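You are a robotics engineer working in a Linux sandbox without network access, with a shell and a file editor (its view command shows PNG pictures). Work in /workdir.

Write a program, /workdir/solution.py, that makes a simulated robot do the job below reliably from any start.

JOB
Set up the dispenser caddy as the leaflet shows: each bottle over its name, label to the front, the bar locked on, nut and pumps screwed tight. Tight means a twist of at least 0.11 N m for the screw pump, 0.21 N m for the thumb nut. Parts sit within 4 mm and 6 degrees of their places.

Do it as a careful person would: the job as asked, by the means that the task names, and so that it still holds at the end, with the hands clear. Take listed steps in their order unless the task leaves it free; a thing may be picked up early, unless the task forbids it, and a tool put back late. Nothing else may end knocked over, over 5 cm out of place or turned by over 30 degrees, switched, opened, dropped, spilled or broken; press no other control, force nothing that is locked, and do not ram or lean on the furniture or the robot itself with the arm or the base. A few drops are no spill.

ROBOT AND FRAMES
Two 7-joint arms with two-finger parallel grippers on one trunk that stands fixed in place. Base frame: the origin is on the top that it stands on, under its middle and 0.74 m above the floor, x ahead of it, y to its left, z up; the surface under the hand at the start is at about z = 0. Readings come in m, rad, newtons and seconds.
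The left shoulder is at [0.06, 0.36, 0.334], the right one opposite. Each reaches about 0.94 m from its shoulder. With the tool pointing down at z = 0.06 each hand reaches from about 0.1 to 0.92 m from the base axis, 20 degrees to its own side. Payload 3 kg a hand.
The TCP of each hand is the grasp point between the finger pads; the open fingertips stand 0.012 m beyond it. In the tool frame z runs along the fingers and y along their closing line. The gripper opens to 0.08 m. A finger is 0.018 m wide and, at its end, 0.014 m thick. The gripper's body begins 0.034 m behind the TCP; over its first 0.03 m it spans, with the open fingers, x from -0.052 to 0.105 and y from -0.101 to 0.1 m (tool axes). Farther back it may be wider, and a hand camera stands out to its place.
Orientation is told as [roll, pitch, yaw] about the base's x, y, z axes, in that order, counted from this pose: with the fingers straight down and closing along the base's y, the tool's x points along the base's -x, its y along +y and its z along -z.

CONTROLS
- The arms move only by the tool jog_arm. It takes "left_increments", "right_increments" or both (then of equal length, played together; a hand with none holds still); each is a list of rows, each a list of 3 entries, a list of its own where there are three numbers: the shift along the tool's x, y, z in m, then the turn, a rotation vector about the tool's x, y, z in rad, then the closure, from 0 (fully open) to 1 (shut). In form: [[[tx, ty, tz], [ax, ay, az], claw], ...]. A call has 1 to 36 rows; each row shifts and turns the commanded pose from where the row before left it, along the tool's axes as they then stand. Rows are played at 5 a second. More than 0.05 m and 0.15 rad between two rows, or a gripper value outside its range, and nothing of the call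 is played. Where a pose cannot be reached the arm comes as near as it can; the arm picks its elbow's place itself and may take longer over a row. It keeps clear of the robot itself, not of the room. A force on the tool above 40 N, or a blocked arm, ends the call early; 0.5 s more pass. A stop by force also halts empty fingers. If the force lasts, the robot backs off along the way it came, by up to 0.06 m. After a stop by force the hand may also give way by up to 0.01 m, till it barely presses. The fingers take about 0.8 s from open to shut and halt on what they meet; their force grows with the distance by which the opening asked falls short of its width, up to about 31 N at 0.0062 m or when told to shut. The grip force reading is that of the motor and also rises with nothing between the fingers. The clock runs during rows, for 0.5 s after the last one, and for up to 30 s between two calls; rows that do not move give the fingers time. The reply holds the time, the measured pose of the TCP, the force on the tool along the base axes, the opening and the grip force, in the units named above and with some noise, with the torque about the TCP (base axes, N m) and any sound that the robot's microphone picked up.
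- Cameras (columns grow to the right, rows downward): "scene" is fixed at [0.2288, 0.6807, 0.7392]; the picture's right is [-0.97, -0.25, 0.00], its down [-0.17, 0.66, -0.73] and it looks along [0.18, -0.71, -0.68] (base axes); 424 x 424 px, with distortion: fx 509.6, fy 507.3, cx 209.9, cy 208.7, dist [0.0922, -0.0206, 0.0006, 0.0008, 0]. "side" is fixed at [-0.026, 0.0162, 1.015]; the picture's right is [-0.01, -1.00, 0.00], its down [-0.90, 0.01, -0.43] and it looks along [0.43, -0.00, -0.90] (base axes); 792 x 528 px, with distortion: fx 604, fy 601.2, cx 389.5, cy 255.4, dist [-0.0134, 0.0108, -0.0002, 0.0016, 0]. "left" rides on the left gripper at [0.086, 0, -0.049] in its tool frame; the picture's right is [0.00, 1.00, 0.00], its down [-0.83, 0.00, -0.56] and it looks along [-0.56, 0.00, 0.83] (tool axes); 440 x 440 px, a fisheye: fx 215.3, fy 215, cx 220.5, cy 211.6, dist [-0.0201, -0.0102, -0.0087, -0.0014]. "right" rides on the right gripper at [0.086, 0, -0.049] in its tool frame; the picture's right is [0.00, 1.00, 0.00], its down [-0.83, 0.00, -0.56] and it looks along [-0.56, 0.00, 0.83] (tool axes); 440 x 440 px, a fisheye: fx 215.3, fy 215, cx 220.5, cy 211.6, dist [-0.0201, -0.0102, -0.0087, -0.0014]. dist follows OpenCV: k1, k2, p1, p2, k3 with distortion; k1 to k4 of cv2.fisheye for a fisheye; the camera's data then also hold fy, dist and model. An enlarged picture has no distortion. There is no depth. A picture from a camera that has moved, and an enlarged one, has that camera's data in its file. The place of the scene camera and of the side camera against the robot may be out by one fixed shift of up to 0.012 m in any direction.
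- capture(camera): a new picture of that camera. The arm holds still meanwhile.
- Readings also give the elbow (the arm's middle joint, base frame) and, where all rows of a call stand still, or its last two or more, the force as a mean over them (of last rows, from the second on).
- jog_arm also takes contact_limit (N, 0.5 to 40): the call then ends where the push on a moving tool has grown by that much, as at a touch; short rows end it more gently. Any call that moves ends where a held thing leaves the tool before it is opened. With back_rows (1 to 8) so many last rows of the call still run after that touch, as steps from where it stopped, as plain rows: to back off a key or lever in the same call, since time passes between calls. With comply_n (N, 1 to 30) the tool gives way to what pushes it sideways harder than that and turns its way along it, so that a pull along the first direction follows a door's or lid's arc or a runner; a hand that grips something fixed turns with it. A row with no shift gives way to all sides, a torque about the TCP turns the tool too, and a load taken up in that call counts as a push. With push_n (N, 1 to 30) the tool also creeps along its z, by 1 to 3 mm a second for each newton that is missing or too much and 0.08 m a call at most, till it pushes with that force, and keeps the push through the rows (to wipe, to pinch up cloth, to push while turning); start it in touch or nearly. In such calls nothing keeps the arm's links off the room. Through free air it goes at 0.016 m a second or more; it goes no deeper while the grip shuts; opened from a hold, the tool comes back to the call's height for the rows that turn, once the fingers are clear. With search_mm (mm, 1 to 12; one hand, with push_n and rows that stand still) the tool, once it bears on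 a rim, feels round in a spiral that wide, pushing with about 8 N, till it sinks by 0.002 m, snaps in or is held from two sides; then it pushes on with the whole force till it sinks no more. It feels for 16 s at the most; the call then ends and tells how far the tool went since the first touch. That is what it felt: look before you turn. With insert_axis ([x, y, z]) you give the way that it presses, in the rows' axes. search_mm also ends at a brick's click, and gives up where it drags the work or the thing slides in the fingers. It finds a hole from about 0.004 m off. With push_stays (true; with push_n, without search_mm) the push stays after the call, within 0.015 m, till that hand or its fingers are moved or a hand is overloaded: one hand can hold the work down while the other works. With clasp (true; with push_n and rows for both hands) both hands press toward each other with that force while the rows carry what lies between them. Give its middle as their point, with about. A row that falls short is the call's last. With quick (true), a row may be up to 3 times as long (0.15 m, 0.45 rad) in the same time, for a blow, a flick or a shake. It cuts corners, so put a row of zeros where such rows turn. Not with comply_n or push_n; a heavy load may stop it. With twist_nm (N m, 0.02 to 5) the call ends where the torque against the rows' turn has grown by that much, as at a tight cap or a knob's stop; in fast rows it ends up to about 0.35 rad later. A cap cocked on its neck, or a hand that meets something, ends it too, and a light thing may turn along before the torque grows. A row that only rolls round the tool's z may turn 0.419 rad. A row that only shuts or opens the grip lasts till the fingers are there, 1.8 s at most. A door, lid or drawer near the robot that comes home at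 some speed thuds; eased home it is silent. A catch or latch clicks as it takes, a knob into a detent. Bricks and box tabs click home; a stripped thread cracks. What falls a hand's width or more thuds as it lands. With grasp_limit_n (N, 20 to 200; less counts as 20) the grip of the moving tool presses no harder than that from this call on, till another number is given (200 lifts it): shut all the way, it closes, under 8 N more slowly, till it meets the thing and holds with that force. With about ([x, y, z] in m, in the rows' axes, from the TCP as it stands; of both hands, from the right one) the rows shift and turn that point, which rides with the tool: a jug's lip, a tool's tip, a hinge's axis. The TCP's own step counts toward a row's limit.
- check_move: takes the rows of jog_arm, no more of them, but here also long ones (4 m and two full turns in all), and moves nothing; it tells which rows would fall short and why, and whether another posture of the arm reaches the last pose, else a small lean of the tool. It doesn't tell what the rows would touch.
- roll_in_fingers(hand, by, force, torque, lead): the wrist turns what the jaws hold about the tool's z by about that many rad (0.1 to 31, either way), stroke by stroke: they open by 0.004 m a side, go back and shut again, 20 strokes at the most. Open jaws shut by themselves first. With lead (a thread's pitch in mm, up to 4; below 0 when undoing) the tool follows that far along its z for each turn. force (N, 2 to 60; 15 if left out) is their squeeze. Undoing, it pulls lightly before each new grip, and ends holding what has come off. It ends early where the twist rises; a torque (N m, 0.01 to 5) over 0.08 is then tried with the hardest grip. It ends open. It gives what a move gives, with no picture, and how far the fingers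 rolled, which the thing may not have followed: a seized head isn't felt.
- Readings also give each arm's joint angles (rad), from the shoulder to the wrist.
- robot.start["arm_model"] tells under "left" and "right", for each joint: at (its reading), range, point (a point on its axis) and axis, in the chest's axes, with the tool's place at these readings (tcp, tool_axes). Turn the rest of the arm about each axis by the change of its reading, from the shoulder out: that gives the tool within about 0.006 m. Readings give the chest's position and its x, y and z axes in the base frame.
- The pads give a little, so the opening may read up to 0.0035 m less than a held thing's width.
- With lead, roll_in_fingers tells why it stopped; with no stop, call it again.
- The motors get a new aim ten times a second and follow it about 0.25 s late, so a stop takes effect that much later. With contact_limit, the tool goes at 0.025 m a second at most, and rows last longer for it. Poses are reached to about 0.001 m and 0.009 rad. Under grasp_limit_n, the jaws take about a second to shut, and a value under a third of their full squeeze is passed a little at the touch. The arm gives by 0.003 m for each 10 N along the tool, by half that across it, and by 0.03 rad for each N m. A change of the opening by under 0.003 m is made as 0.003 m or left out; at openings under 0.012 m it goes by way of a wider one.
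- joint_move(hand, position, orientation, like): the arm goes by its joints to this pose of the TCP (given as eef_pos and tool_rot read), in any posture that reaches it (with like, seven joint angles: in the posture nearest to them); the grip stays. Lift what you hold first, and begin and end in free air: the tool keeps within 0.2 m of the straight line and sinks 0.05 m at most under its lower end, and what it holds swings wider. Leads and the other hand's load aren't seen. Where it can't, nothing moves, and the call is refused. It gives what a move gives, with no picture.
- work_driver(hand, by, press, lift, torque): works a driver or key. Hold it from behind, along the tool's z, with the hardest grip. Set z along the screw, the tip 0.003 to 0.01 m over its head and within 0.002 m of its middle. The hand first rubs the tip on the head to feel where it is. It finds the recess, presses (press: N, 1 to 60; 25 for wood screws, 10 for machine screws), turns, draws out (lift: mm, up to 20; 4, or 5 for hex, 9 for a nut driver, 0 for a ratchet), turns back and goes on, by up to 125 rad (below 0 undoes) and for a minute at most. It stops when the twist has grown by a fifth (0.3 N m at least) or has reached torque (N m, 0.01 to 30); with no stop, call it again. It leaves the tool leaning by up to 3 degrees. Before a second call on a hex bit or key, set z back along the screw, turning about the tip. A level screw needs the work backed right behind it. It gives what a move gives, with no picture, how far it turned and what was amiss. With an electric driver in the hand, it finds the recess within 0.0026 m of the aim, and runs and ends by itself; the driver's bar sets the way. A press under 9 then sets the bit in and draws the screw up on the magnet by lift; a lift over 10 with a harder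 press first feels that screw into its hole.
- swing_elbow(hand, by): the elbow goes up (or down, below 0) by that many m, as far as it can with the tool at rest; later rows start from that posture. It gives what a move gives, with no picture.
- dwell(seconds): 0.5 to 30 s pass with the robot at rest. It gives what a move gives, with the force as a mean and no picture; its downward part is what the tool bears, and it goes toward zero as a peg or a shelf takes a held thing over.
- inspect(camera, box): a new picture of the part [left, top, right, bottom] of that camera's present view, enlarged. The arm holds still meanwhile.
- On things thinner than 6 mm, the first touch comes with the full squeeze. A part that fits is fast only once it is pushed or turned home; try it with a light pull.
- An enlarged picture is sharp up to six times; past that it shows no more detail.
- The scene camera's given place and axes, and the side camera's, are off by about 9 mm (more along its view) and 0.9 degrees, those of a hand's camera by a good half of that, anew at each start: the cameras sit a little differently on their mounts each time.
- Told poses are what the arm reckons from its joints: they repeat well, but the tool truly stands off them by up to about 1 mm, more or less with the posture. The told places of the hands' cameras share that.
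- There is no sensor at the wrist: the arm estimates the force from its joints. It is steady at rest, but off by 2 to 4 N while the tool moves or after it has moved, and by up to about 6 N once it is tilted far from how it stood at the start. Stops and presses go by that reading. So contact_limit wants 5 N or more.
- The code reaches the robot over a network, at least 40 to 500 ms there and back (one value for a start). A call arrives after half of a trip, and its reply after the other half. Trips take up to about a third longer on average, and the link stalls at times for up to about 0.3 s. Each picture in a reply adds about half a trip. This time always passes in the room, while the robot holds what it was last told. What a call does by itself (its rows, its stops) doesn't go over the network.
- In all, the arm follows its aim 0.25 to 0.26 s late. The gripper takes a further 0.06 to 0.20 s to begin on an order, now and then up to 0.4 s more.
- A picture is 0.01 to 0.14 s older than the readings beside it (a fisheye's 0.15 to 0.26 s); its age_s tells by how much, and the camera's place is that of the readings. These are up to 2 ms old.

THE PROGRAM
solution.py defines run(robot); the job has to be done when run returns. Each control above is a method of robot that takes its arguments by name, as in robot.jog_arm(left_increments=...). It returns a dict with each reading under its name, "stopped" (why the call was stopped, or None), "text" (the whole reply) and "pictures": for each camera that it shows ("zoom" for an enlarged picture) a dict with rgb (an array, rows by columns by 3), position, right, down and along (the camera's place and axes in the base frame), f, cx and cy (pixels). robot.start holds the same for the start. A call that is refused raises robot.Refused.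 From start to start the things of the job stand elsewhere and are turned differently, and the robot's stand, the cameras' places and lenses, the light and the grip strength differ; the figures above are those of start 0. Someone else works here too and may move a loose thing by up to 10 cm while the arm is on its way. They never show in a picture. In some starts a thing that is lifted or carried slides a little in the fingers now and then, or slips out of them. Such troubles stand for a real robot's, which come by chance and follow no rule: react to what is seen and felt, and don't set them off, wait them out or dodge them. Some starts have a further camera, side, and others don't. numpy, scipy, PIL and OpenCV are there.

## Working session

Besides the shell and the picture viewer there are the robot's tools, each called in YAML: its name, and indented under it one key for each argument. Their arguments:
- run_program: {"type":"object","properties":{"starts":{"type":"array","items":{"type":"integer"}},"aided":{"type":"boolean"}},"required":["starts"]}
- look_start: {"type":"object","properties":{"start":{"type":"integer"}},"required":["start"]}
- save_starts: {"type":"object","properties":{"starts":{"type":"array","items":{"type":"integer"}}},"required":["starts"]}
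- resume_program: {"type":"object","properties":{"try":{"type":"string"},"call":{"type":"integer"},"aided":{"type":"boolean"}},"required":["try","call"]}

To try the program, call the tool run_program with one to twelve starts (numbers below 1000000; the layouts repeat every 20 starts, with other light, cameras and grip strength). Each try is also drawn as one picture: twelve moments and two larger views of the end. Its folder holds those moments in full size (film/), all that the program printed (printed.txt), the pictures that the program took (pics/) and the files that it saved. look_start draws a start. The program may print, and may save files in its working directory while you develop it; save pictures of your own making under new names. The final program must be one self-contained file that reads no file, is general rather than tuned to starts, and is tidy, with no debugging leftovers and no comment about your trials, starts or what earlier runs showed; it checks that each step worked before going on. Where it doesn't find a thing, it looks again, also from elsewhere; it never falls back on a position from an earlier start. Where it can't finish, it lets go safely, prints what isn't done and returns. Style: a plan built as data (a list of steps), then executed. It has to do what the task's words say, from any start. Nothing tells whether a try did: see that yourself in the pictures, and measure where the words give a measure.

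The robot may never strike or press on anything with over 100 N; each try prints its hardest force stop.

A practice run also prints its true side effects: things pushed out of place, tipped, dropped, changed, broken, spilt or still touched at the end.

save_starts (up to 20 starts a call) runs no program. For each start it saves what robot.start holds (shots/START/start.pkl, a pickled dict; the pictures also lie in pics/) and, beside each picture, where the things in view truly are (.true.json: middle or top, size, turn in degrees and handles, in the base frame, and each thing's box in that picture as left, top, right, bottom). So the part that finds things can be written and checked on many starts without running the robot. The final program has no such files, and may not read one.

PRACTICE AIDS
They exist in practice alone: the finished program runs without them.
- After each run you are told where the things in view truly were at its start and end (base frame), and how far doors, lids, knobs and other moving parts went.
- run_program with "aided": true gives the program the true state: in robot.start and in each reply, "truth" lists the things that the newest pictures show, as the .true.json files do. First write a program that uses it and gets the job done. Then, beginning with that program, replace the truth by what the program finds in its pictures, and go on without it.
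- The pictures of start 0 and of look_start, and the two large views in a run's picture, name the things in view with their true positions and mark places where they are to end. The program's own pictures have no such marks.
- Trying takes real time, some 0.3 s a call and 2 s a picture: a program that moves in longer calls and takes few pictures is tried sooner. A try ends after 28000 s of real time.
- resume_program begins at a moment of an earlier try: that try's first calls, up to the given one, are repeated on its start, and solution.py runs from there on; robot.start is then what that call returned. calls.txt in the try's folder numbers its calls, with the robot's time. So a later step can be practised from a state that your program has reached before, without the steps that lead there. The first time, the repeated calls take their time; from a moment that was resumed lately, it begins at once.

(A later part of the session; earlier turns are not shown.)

View /workdir/runs/083_start262/film.png

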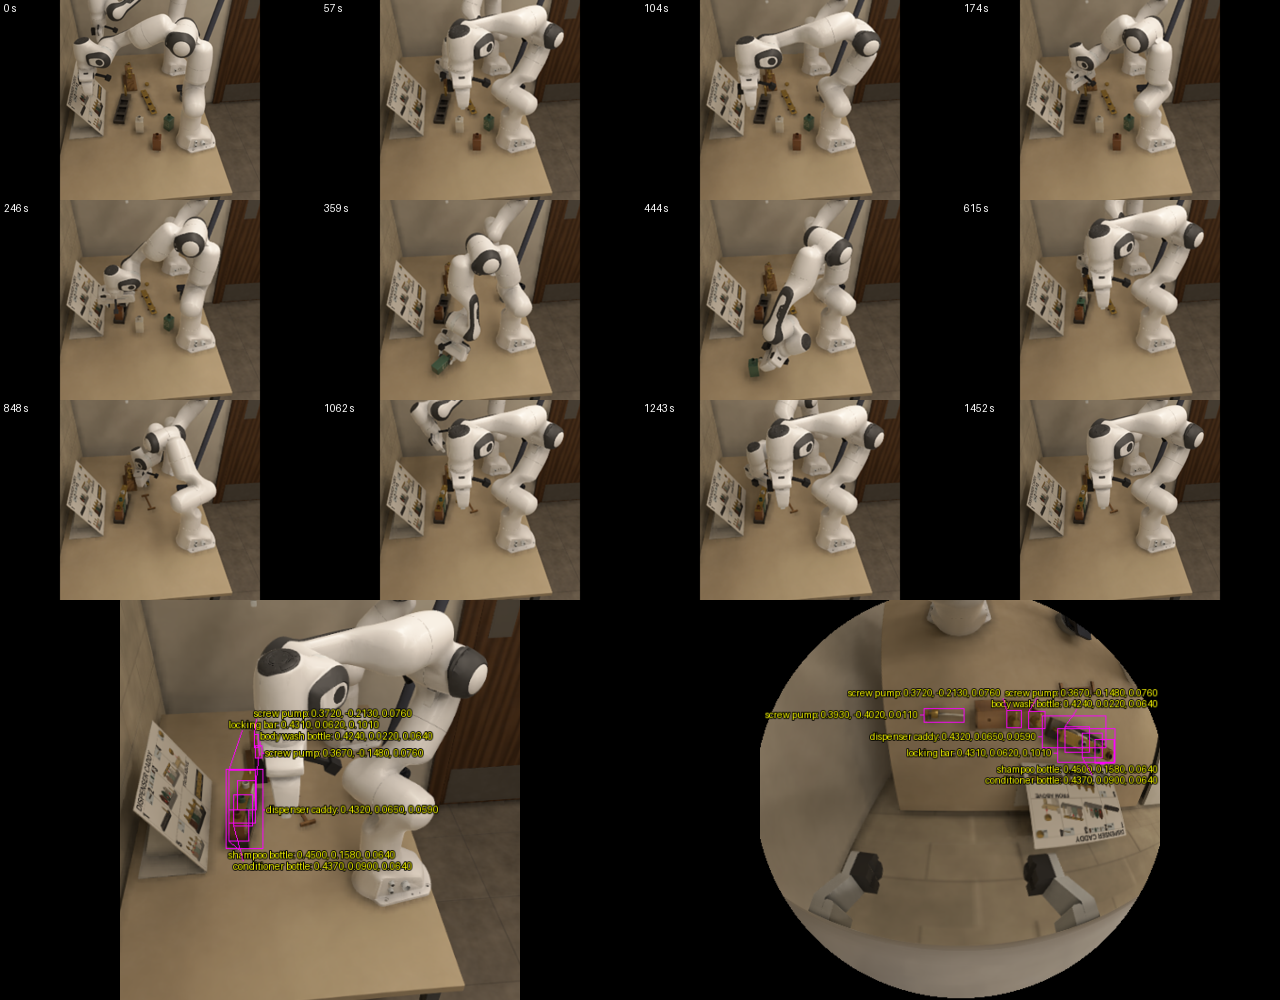

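```bash
cd /workdir && cmp solution.py dev/final_v6.py && echo same && wc -l solution.py src/* && ls -d 083_* tries/083* 2>/dev/null; ls | head -50
```

```text
same
  2355 solution.py
   278 src/a_geom.py
   215 src/b_models.py
   325 src/c_vision.py
   283 src/d_find.py
   381 src/e_arm.py
   273 src/f_plan.py
   600 src/g_job.py
  4710 total
__pycache__
build.sh
dev
dump.py
old
pics
runs
shots
solution.py
src
start0
v
```

```bash
cd /workdir && ls runs | tail -15; cat src/e_arm.py
```

```text
080_start25
081_start218
082_start242
083_start248
083_start249
083_start250
083_start251
083_start252
083_start255
083_start256
083_start258
083_start259
083_start260
083_start261
083_start262
# ------------------------------------------------------------------- arms

STEADY, EASY, SLOW, GENTLE = (0.025, 0.14), (0.005, 0.095), (0.005, 0.05), (0.001, 0.02)    # length and angle of a row
FULL_OPENING = 0.08
LIGHTEST, FIRM, HARDEST = 20, 30, 200       # limits of the grip
STANDOFF = 0.07     # how far from a part the hand stands ready
ROOMY = 0.02        # the gap to be kept while the arm swings
SIDESTEPS = [0 * Z] + [0.06 * compass(angle) for angle in angles(6)]
OVERHANG = 0.08     # how far the arm may go beyond the right side of the table
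PARKING = {'left': frame((0.32, 0.56, 0.52), DOWN), 'right': frame((0.36, -0.36, 0.56), DOWN)}
CROSSING = frame((0.33, 0, 0.33), DOWN)
FLANKS = np.array([(0, -0.08, -0.06), (0, 0.08, -0.06)])    # points of a hand that keep away from the other arm's foot
LEVERS = np.array([0.4, 0.4, 0.3, 0.3, 0.1, 0.15, 0.1])     # about how far each joint moves the hand per radian


class Trouble(Exception):
    """Something did not go as it should."""


def backed(pose, distance=STANDOFF):
    return pose @ frame(-distance * Z)


def line_of(points, count=5):
    """Points spread along the lines that join some points."""
    return np.vstack([np.linspace(a, b, count) for a, b in zip(points, points[1:])])


class Room:
    """What a moving arm has to keep clear of: things, walls and the other arm where that is parked."""

    def __init__(self, scene):
        self.scene = scene
        self.points = np.vstack([apply(thing.pose, thing.shape.skin) for thing in scene.things])
        self.squares = np.sum(self.points ** 2, 1)
        self.complete = all(thing.pose is not None for thing in scene.members if isinstance(thing, Item))

    def around(self, centre, radius):
        return self.points[self.points @ (2 * centre) - self.squares > centre @ centre - radius ** 2]

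    def gap(self, thing):
        """How far a thing is from other things and the walls, up to 0.04."""
        shape = thing.shape
        local = apply(inverse(thing.pose), self.around(thing.middle, shape.radius + 0.04))
        near = local[((local < shape.low - 0.04) | (local > shape.high + 0.04)) @ np.ones(3) == 0]
        return min(shape.distance(near).min() if len(near) else 1, 0.04, self.wall_gap(thing.corners))

    def wall_gap(self, points):
        return min(points[:, 1].min() - self.scene.right + OVERHANG, self.scene.back - points[:, 0].max())

    def arm_gap(self, arm, pose):
        wrist, elbow = arm.joints(pose)
        along = elbow - wrist
        offsets = self.around(wrist + 0.35 * along, 0.25) - wrist
        offsets -= np.clip(offsets @ along / (along @ along), 0, 0.7)[:, None] * along
        apart = np.linalg.norm(arm.skeleton(pose)[:, None] - arm.other.parked_skeleton, axis=2).min()
        nearest = min(np.linalg.norm(offsets, axis=1).min(initial=1), wrist[2], self.wall_gap(np.array([wrist, elbow])))
        flanks = apply(pose, FLANKS)
        from_foot = np.hypot(*(flanks - arm.other.shoulder).T[:2]) - np.interp(flanks[:, 2], (0.1, 0.15), (0.16, 0.185))
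        return min(nearest - 0.07, 0.4 * (apart - 0.212), from_foot.min())

    def clearance(self, arm, poses, opening, load=None, hopeless=0.0):
        """The least gap on a way of the hand; a load is a thing with its pose in the tool's frame."""
        least = 0.04
        for pose in poses:
            hand = hand_at(pose, opening)
            least = min(least, self.gap(hand), self.arm_gap(arm, pose), 4 * hand.corners[:, 2].min())
            if load:
                carried = Thing(load.shape, pose @ load.pose)
                least = min(least, self.gap(carried), carried.corners[:, 2].min())
            if least < hopeless:
                break
        return least


class Linkage:
    """The joints of an arm, from the shoulder to the wrist."""

    def __init__(self, model, chest):
        self.points, self.axes = np.add(model['point'], chest), unit(np.array(model['axis']))
        self.zero, (self.low, self.high) = np.array(model['at']), np.transpose(model['range'])
        self.sense = np.sign(self.axes[0, 2])
        tool_axes = Rotation.from_matrix(np.transpose(model['tool_axes'])).as_matrix()
        self.tool = frame(np.add(model['tcp'], chest), tool_axes)

    def forward(self, posture):
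        """The tool's pose, and a point and the axis of each joint."""
        pose, points, axes = frame(), [], []
        for point, axis, turn in zip(self.points, self.axes, posture - self.zero):
            points.append(apply(pose, point))
            axes.append(pose[:3, :3] @ axis)
            pose = nudged(pose, np.r_[0, 0, 0, turn * axes[-1]], points[-1])
        return pose @ self.tool, np.array(points), np.array(axes)

    def solve(self, pose, posture):
        """The posture near a given one that reaches a pose with the elbow up, or None."""
        upright = np.array([0, 0, 1, 0, 0.16, 0, 0])
        for _ in range(20):
            tool, points, axes = self.forward(posture)
            miss = step_between(tool, pose, tool[:3, 3]) * np.repeat((300, 60), 3)
            jacobian = np.c_[300 * np.cross(axes, tool[:3, 3] - points), 60 * axes]
            step = np.linalg.solve(jacobian @ jacobian.T + np.diag(upright + 0.05), jacobian @ miss - upright * posture)
            posture = np.clip(posture + step / max(1, 2 * np.abs(step).max()), self.low + 0.06, self.high - 0.06)
            if np.abs(step).max() < 0.01 and np.linalg.norm(miss) < 0.5:
                return posture if abs(posture[2]) < 0.5 else None
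        return None


class Rig:
    """The robot with its newest readings."""

    def __init__(self, robot):
        self.robot, self.readings = robot, dict(robot.start)
        self.arms = {side: Arm(self, side) for side in SHOULDERS}

    def call(self, control, **arguments):
        try:
            reply = getattr(self.robot, control)(**arguments)
        except self.robot.Refused as refusal:
            raise Trouble(f'{control} was refused: {refusal}') from refusal
        self.readings.update(reply)
        return reply


class Arm:
    def __init__(self, rig, side):
        self.rig, self.side, self.shoulder, self.camera = rig, side, SHOULDERS[side], Camera()
        self.closure = float(np.clip(1 - self.opening / FULL_OPENING, 0, 1))
        self.linkage = Linkage(rig.readings['arm_model'][side], rig.readings['chest position'])
        self.held = self.grasp = self.held_width = None

    def reading(self, name):
        return np.array(self.rig.readings[f'{self.side}_{name}'], float)

    @property
    def pose(self):
        return frame(self.reading('eef_pos'), Rotation.from_euler('xyz', self.reading('tool_rot')).as_matrix() @ DOWN)

    @property
    def down(self):
        """The way of gravity in the tool's axes."""
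        return (-self.pose[2, :3]).tolist()

    @property
    def opening(self):
        return float(self.reading('gripper_width'))

    @property
    def load(self):
        return self.held and Thing(self.held.shape, inverse(self.grasp))

    @property
    def other(self):
        return next(arm for arm in self.rig.arms.values() if arm is not self)

    @cached_property
    def parked_skeleton(self):
        return self.skeleton(PARKING[self.side])

    def twist(self, pose):
        """How far the wrist is turned from the middle of its range."""
        axes = rotation(-heading(pose[:3, 3] - self.shoulder) * Z) @ pose[:3, :3] @ DOWN
        return wrap(self.linkage.sense * heading(rotation(turn_onto(axes[:, 2], Z)) @ axes[:, 0]) - TURN / 8)

    def posture(self, pose):
        bearing = self.linkage.sense * heading(pose[:3, 3] - self.shoulder)
        return self.linkage.solve(pose, np.array([bearing, 0, 0, 2.2, 0, 1, -self.twist(pose) - TURN / 8]))

    def joints(self, pose, elbow=None):
        """About where the wrist and the elbow are at a pose."""
        axis = pose[:3, 2]
        flange = pose[:3, 3] - 0.2104 * axis
        outward = compass(heading(flange - self.shoulder)) + 0.3 * Z if elbow is None else flange - elbow
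        wrist = flange - 0.088 * unit(outward - (outward @ axis) * axis)
        span, direction = np.linalg.norm(wrist - self.shoulder), unit(wrist - self.shoulder)
        along = (span ** 2 + 0.3266 ** 2 - 0.3928 ** 2) / (2 * span)
        rise = np.sqrt(max(0.3266 ** 2 - along ** 2, 0)) * unit(Z - direction[2] * direction)
        return wrist, self.shoulder + along * direction + rise

    def skeleton(self, pose):
        wrist, elbow = self.joints(pose)
        return line_of([self.shoulder, elbow, wrist, apply(pose, -0.2 * Z), apply(pose, -0.06 * Z)])

    def strain(self, pose):
        """How awkward a pose is for this arm; infinite where it is out of reach."""
        wrist, twist, lean = self.joints(pose)[0], abs(self.twist(pose)), HALF - tilt_of(pose)
        span, apart = (np.linalg.norm(wrist - self.shoulder * (1, sign, 1)) for sign in (1, -1))
        if twist > 2.6 or lean > 1.09 or not 0.18 < span < 0.715:
            return np.inf
        excess = (twist - 1.9) / 0.6, (0.31 - span) / 0.06, (span - 0.6) / 0.08, (0.48 - apart) / 0.12
        return sum(max(value, 0) ** 2 for value in excess) + 2 * lean ** 2 + 0.5 * span

    def body(self):
        elbow = self.reading('elbow')
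        wrist = self.joints(self.pose, elbow)[0]
        return [hand_at(self.pose, self.opening), limb(self.shoulder, elbow, 0.085), limb(elbow, wrist, 0.075)]

    def perch(self, pose, height, room, opening, load):
        """A pose at a height, with room all round, that is a straight line away; or None."""
        needed = min(0.003, room.clearance(self, [pose], opening) - 0.002)
        for aside in SIDESTEPS:
            top = shifted(pose, max(height - pose[2, 3], 0) * Z + aside)
            line = between(pose, top, 0.02, 1)[::-1]
            if (room.clearance(self, [top], opening, load) > ROOMY
                    and room.clearance(self, line, opening, load if aside.any() else None, needed) > needed
                    and all(self.posture(pose) is not None for pose in line[::3]
                            if pose is line[0] or separation(pose, self.pose)[0] > 0.04)):
                return top
        return None

    def route(self, start, goal, room, opening, load=None):
        """The lowest clear way, or None: straight to a first pose, by the joints to the last but one, straight on."""
        for height in (0, 0.08, 0.13, 0.17) * room.complete + (0.21, 0.26, 0.31, 0.37, 0.44):
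            last = self.perch(goal, height, room, opening, load)
            first = last is not None and self.perch(start, height, room, opening, load)
            if not np.ndim(first):
                continue
            midway = self.linkage.forward((self.posture(first) + self.posture(last)) / 2)[0]
            outward = 0.08 * compass(heading(midway[:3, 3] - self.shoulder))
            for detour in ([], [shifted(midway, outward)], [shifted(midway, -outward)]):
                postures = [self.posture(pose) for pose in [first, *detour, last]]
                poses = (self.linkage.forward(posture)[0] for a, b in zip(postures, postures[1:])
                         for posture in np.linspace(a, b, int(np.abs(b - a) @ LEVERS / 0.03) + 2))
                if all(map(np.ndim, postures)) and room.clearance(self, poses, opening, load, ROOMY) > ROOMY:
                    return [first, *detour, last, goal]
        return None

    def travel(self, route):
        self.go(route[:1])
        posture = self.posture(route[0])
        if np.abs(self.reading('joint angles') - posture).max() > 0.25:
            self.swing(route[0], posture)
        for stop in route[1:-1]:
            last, posture = posture, self.posture(stop)
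            for halt in np.linspace(last, posture, int(np.abs(posture - last)[:6].max() / 0.7) + 2)[1:-1]:
                self.swing(self.linkage.forward(halt)[0], halt)
            self.swing(stop, posture)
        self.go(route[-1:])

    def swing(self, pose, posture):
        """Go to a pose by the joints or, where the robot will not, by rows along the same way."""
        orientation = Rotation.from_matrix(pose[:3, :3] @ DOWN).as_euler('xyz')
        try:
            stopped = self.rig.call('joint_move', hand=self.side, position=pose[:3, 3].tolist(),
                                    orientation=orientation.tolist(), like=posture.tolist())['stopped']
        except Trouble:
            way = np.linspace(self.reading('joint angles'), posture, 8)[1:-1]
            stopped = self.move([self.linkage.forward(halt)[0] for halt in way] + [pose], STEADY)
        self.follow_load()
        if stopped:
            raise Trouble(f'the {self.side} arm was stopped: {stopped}')

    def rows(self, poses):
        steps = [inverse(a) @ b for a, b in zip([self.pose] + poses, poses)]
        rows = [[step[:3, 3].round(6).tolist(), rotation_vector(step[:3, :3]).round(6).tolist(), self.closure]
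                for step in steps]
        return {f'{self.side}_increments': rows}

    def reaches(self, *poses):
        verdicts = (self.rig.call('check_move', **self.rows([pose]))['text'] for pose in poses)
        return (all(self.posture(pose) is not None for pose in poses)
                and all('every row is in reach' in text or 'another posture' in text for text in verdicts))

    def move(self, path, pace, **limits):
        """Follow a path; returns why the robot stopped on the way, or None."""
        setbacks = 0
        while path:
            poses = along_path([self.pose] + path, *pace)
            now, path = poses[:36], poses[36:]
            stopped = self.rig.call('jog_arm', **self.rows(now), **limits)['stopped']
            self.follow_load()
            if stopped:
                return stopped
            misses = [np.dot(separation(self.pose, pose), (1, 0.15)) for pose in now]
            if misses[-1] > 0.012:
                setbacks, path = setbacks + 1, now[np.argmin(misses):] + path
                if setbacks > 3:
                    raise Trouble(f'the {self.side} arm cannot get there')
        return None

    def go(self, path, pace=STEADY, **limits):
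        if len(path) == 1 and np.dot(separation(self.pose, path[0]), (1, 0.1)) < 0.002:
            return
        stopped = self.move(path, pace, **limits)
        if stopped:
            raise Trouble(f'the {self.side} arm was stopped: {stopped}')

    def trim(self, pose):
        """Take up what the last move has left over."""
        for _ in range(2):
            if np.dot(separation(self.pose, pose), (1, 0.08)) > 0.0006:
                self.go([pose, pose], SLOW)

    def follow_load(self):
        if self.held:
            item, item.pose = self.held, self.pose @ inverse(self.grasp)
            if abs(self.opening - self.held_width) > 0.006 or self.opening < 0.0007:
                self.held = item.pose = None
                raise Trouble(f'the {item.name} has slipped')

    def grip(self, opening, force=HARDEST):
        self.closure = float(1 - opening / FULL_OPENING)
        self.rig.call('jog_arm', **self.rows([self.pose]), grasp_limit_n=force)
        self.rig.call('dwell', seconds=0.6)

    def open(self):
        if self.closure and not self.held:
            self.grip(FULL_OPENING)

    def take(self, part, grasp, force=HARDEST):
        """Go in to a part from where the hand stands ready, and shut the fingers on it."""
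        hand = part.pose @ grasp
        if not self.move([backed(hand, STANDOFF - 0.005), backed(hand, 0.01), hand], SLOW, contact_limit=12):
            self.trim(hand)
        if separation(self.pose, hand)[0] > 0.003:
            raise Trouble(f'the fingers met something on their way to the {part.name}')
        self.grip(0, force)
        if abs(self.opening - part.width(grasp)) > 0.004:
            raise Trouble(f'the fingers did not close on the {part.name}')
        self.held, self.grasp, self.held_width = part, inverse(part.pose) @ self.pose, self.opening

    def feel_in(self):
        """Press the held part down and feel round until it sinks."""
        self.rig.call('jog_arm', **self.rows([self.pose] * 2), push_n=10, search_mm=4, insert_axis=self.down)
        self.follow_load()

    def turn(self, sweep, pitch, pace, **limits):
        """Turn what the fingers hold along its thread, pressing lightly; returns why the robot stopped, or None."""
        start = self.pose @ frame(0.0008 * Z)
        helix = [start @ standing(angle * pitch / TURN * Z, angle) for angle in np.linspace(0, sweep, 3)]
        return self.move(helix, pace, **limits)

    def draw(self, hand, shift):
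        """Go in from where the hand stands ready, press the fingertips on what is there and draw it along."""
        if not self.move([backed(hand, 0.008)], SLOW, contact_limit=10):
            self.move([backed(hand, -0.006)], GENTLE, contact_limit=7)
        self.move([backed(self.pose, -0.002)], GENTLE)
        self.go([shifted(self.pose, shift)], SLOW, push_n=8, insert_axis=self.down)
        self.go([backed(self.pose)], SLOW)

    def let_go(self):
        room, self.held = self.held.grip(self.grasp).room if self.held else FINGER_ROOM, None
        if self.closure == 1:
            self.grip(min(self.opening + room, FULL_OPENING))
        start = self.pose
        self.pry_free(start)
        self.go([backed(start)], SLOW, contact_limit=12)

    def pry_free(self, start):
        """Back off a little; while that lifts a part, a finger is caught in its ribs: press and rock on each finger."""
        low, hanging = backed(start, -0.009), min(self.reading('contact_force')[2] - 6, -8)
        for angle in (0.2, 0.25, 0.3, 0.3, 0.35, 0.35):
            self.go([backed(start, 0.014)], SLOW)
            if self.reading('contact_force')[2] > hanging:
                return
            one, other = [backed(low, 0.02 * angle) @ spin(side * angle * X) for side in (1, -1)]
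            self.go([low, *[one] * 3, low, *[other] * 3, low, start], SLOW)
        raise Trouble(f'a finger of the {self.side} hand is caught')

    def abandon(self):
        """Lower what is in the fingers onto whatever is under it, and let go."""
        if self.closure == 1:
            self.held = None
            self.move([shifted(self.pose, -self.pose[2, 3] * Z)], SLOW, contact_limit=7)
            self.let_go()

    def look(self, points=None):
        """A view of the hand's camera, with the part around some points enlarged."""
        self.rig.call('dwell', seconds=0.6)
        self.follow_load()
        picture = self.rig.call('capture', camera=self.side)['pictures'][self.side]
        view = View(picture, self.camera, [thing for arm in self.rig.arms.values() for thing in arm.body()])
        if points is not None:
            pixels = np.clip(view.project(points), 0, view.size)
            half = int(np.clip(np.ptp(pixels, axis=0).max() / 2 + 12, 37, 150))
            centre = np.clip((pixels.min(0) + pixels.max(0)) / 2, half, view.size - half).astype(int)
            zoom = self.rig.call('inspect', camera=self.side, box=np.r_[centre - half, centre + half].tolist())
            view.detail = View(zoom['pictures']['zoom'], self.camera, view.screens)
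        return view
```

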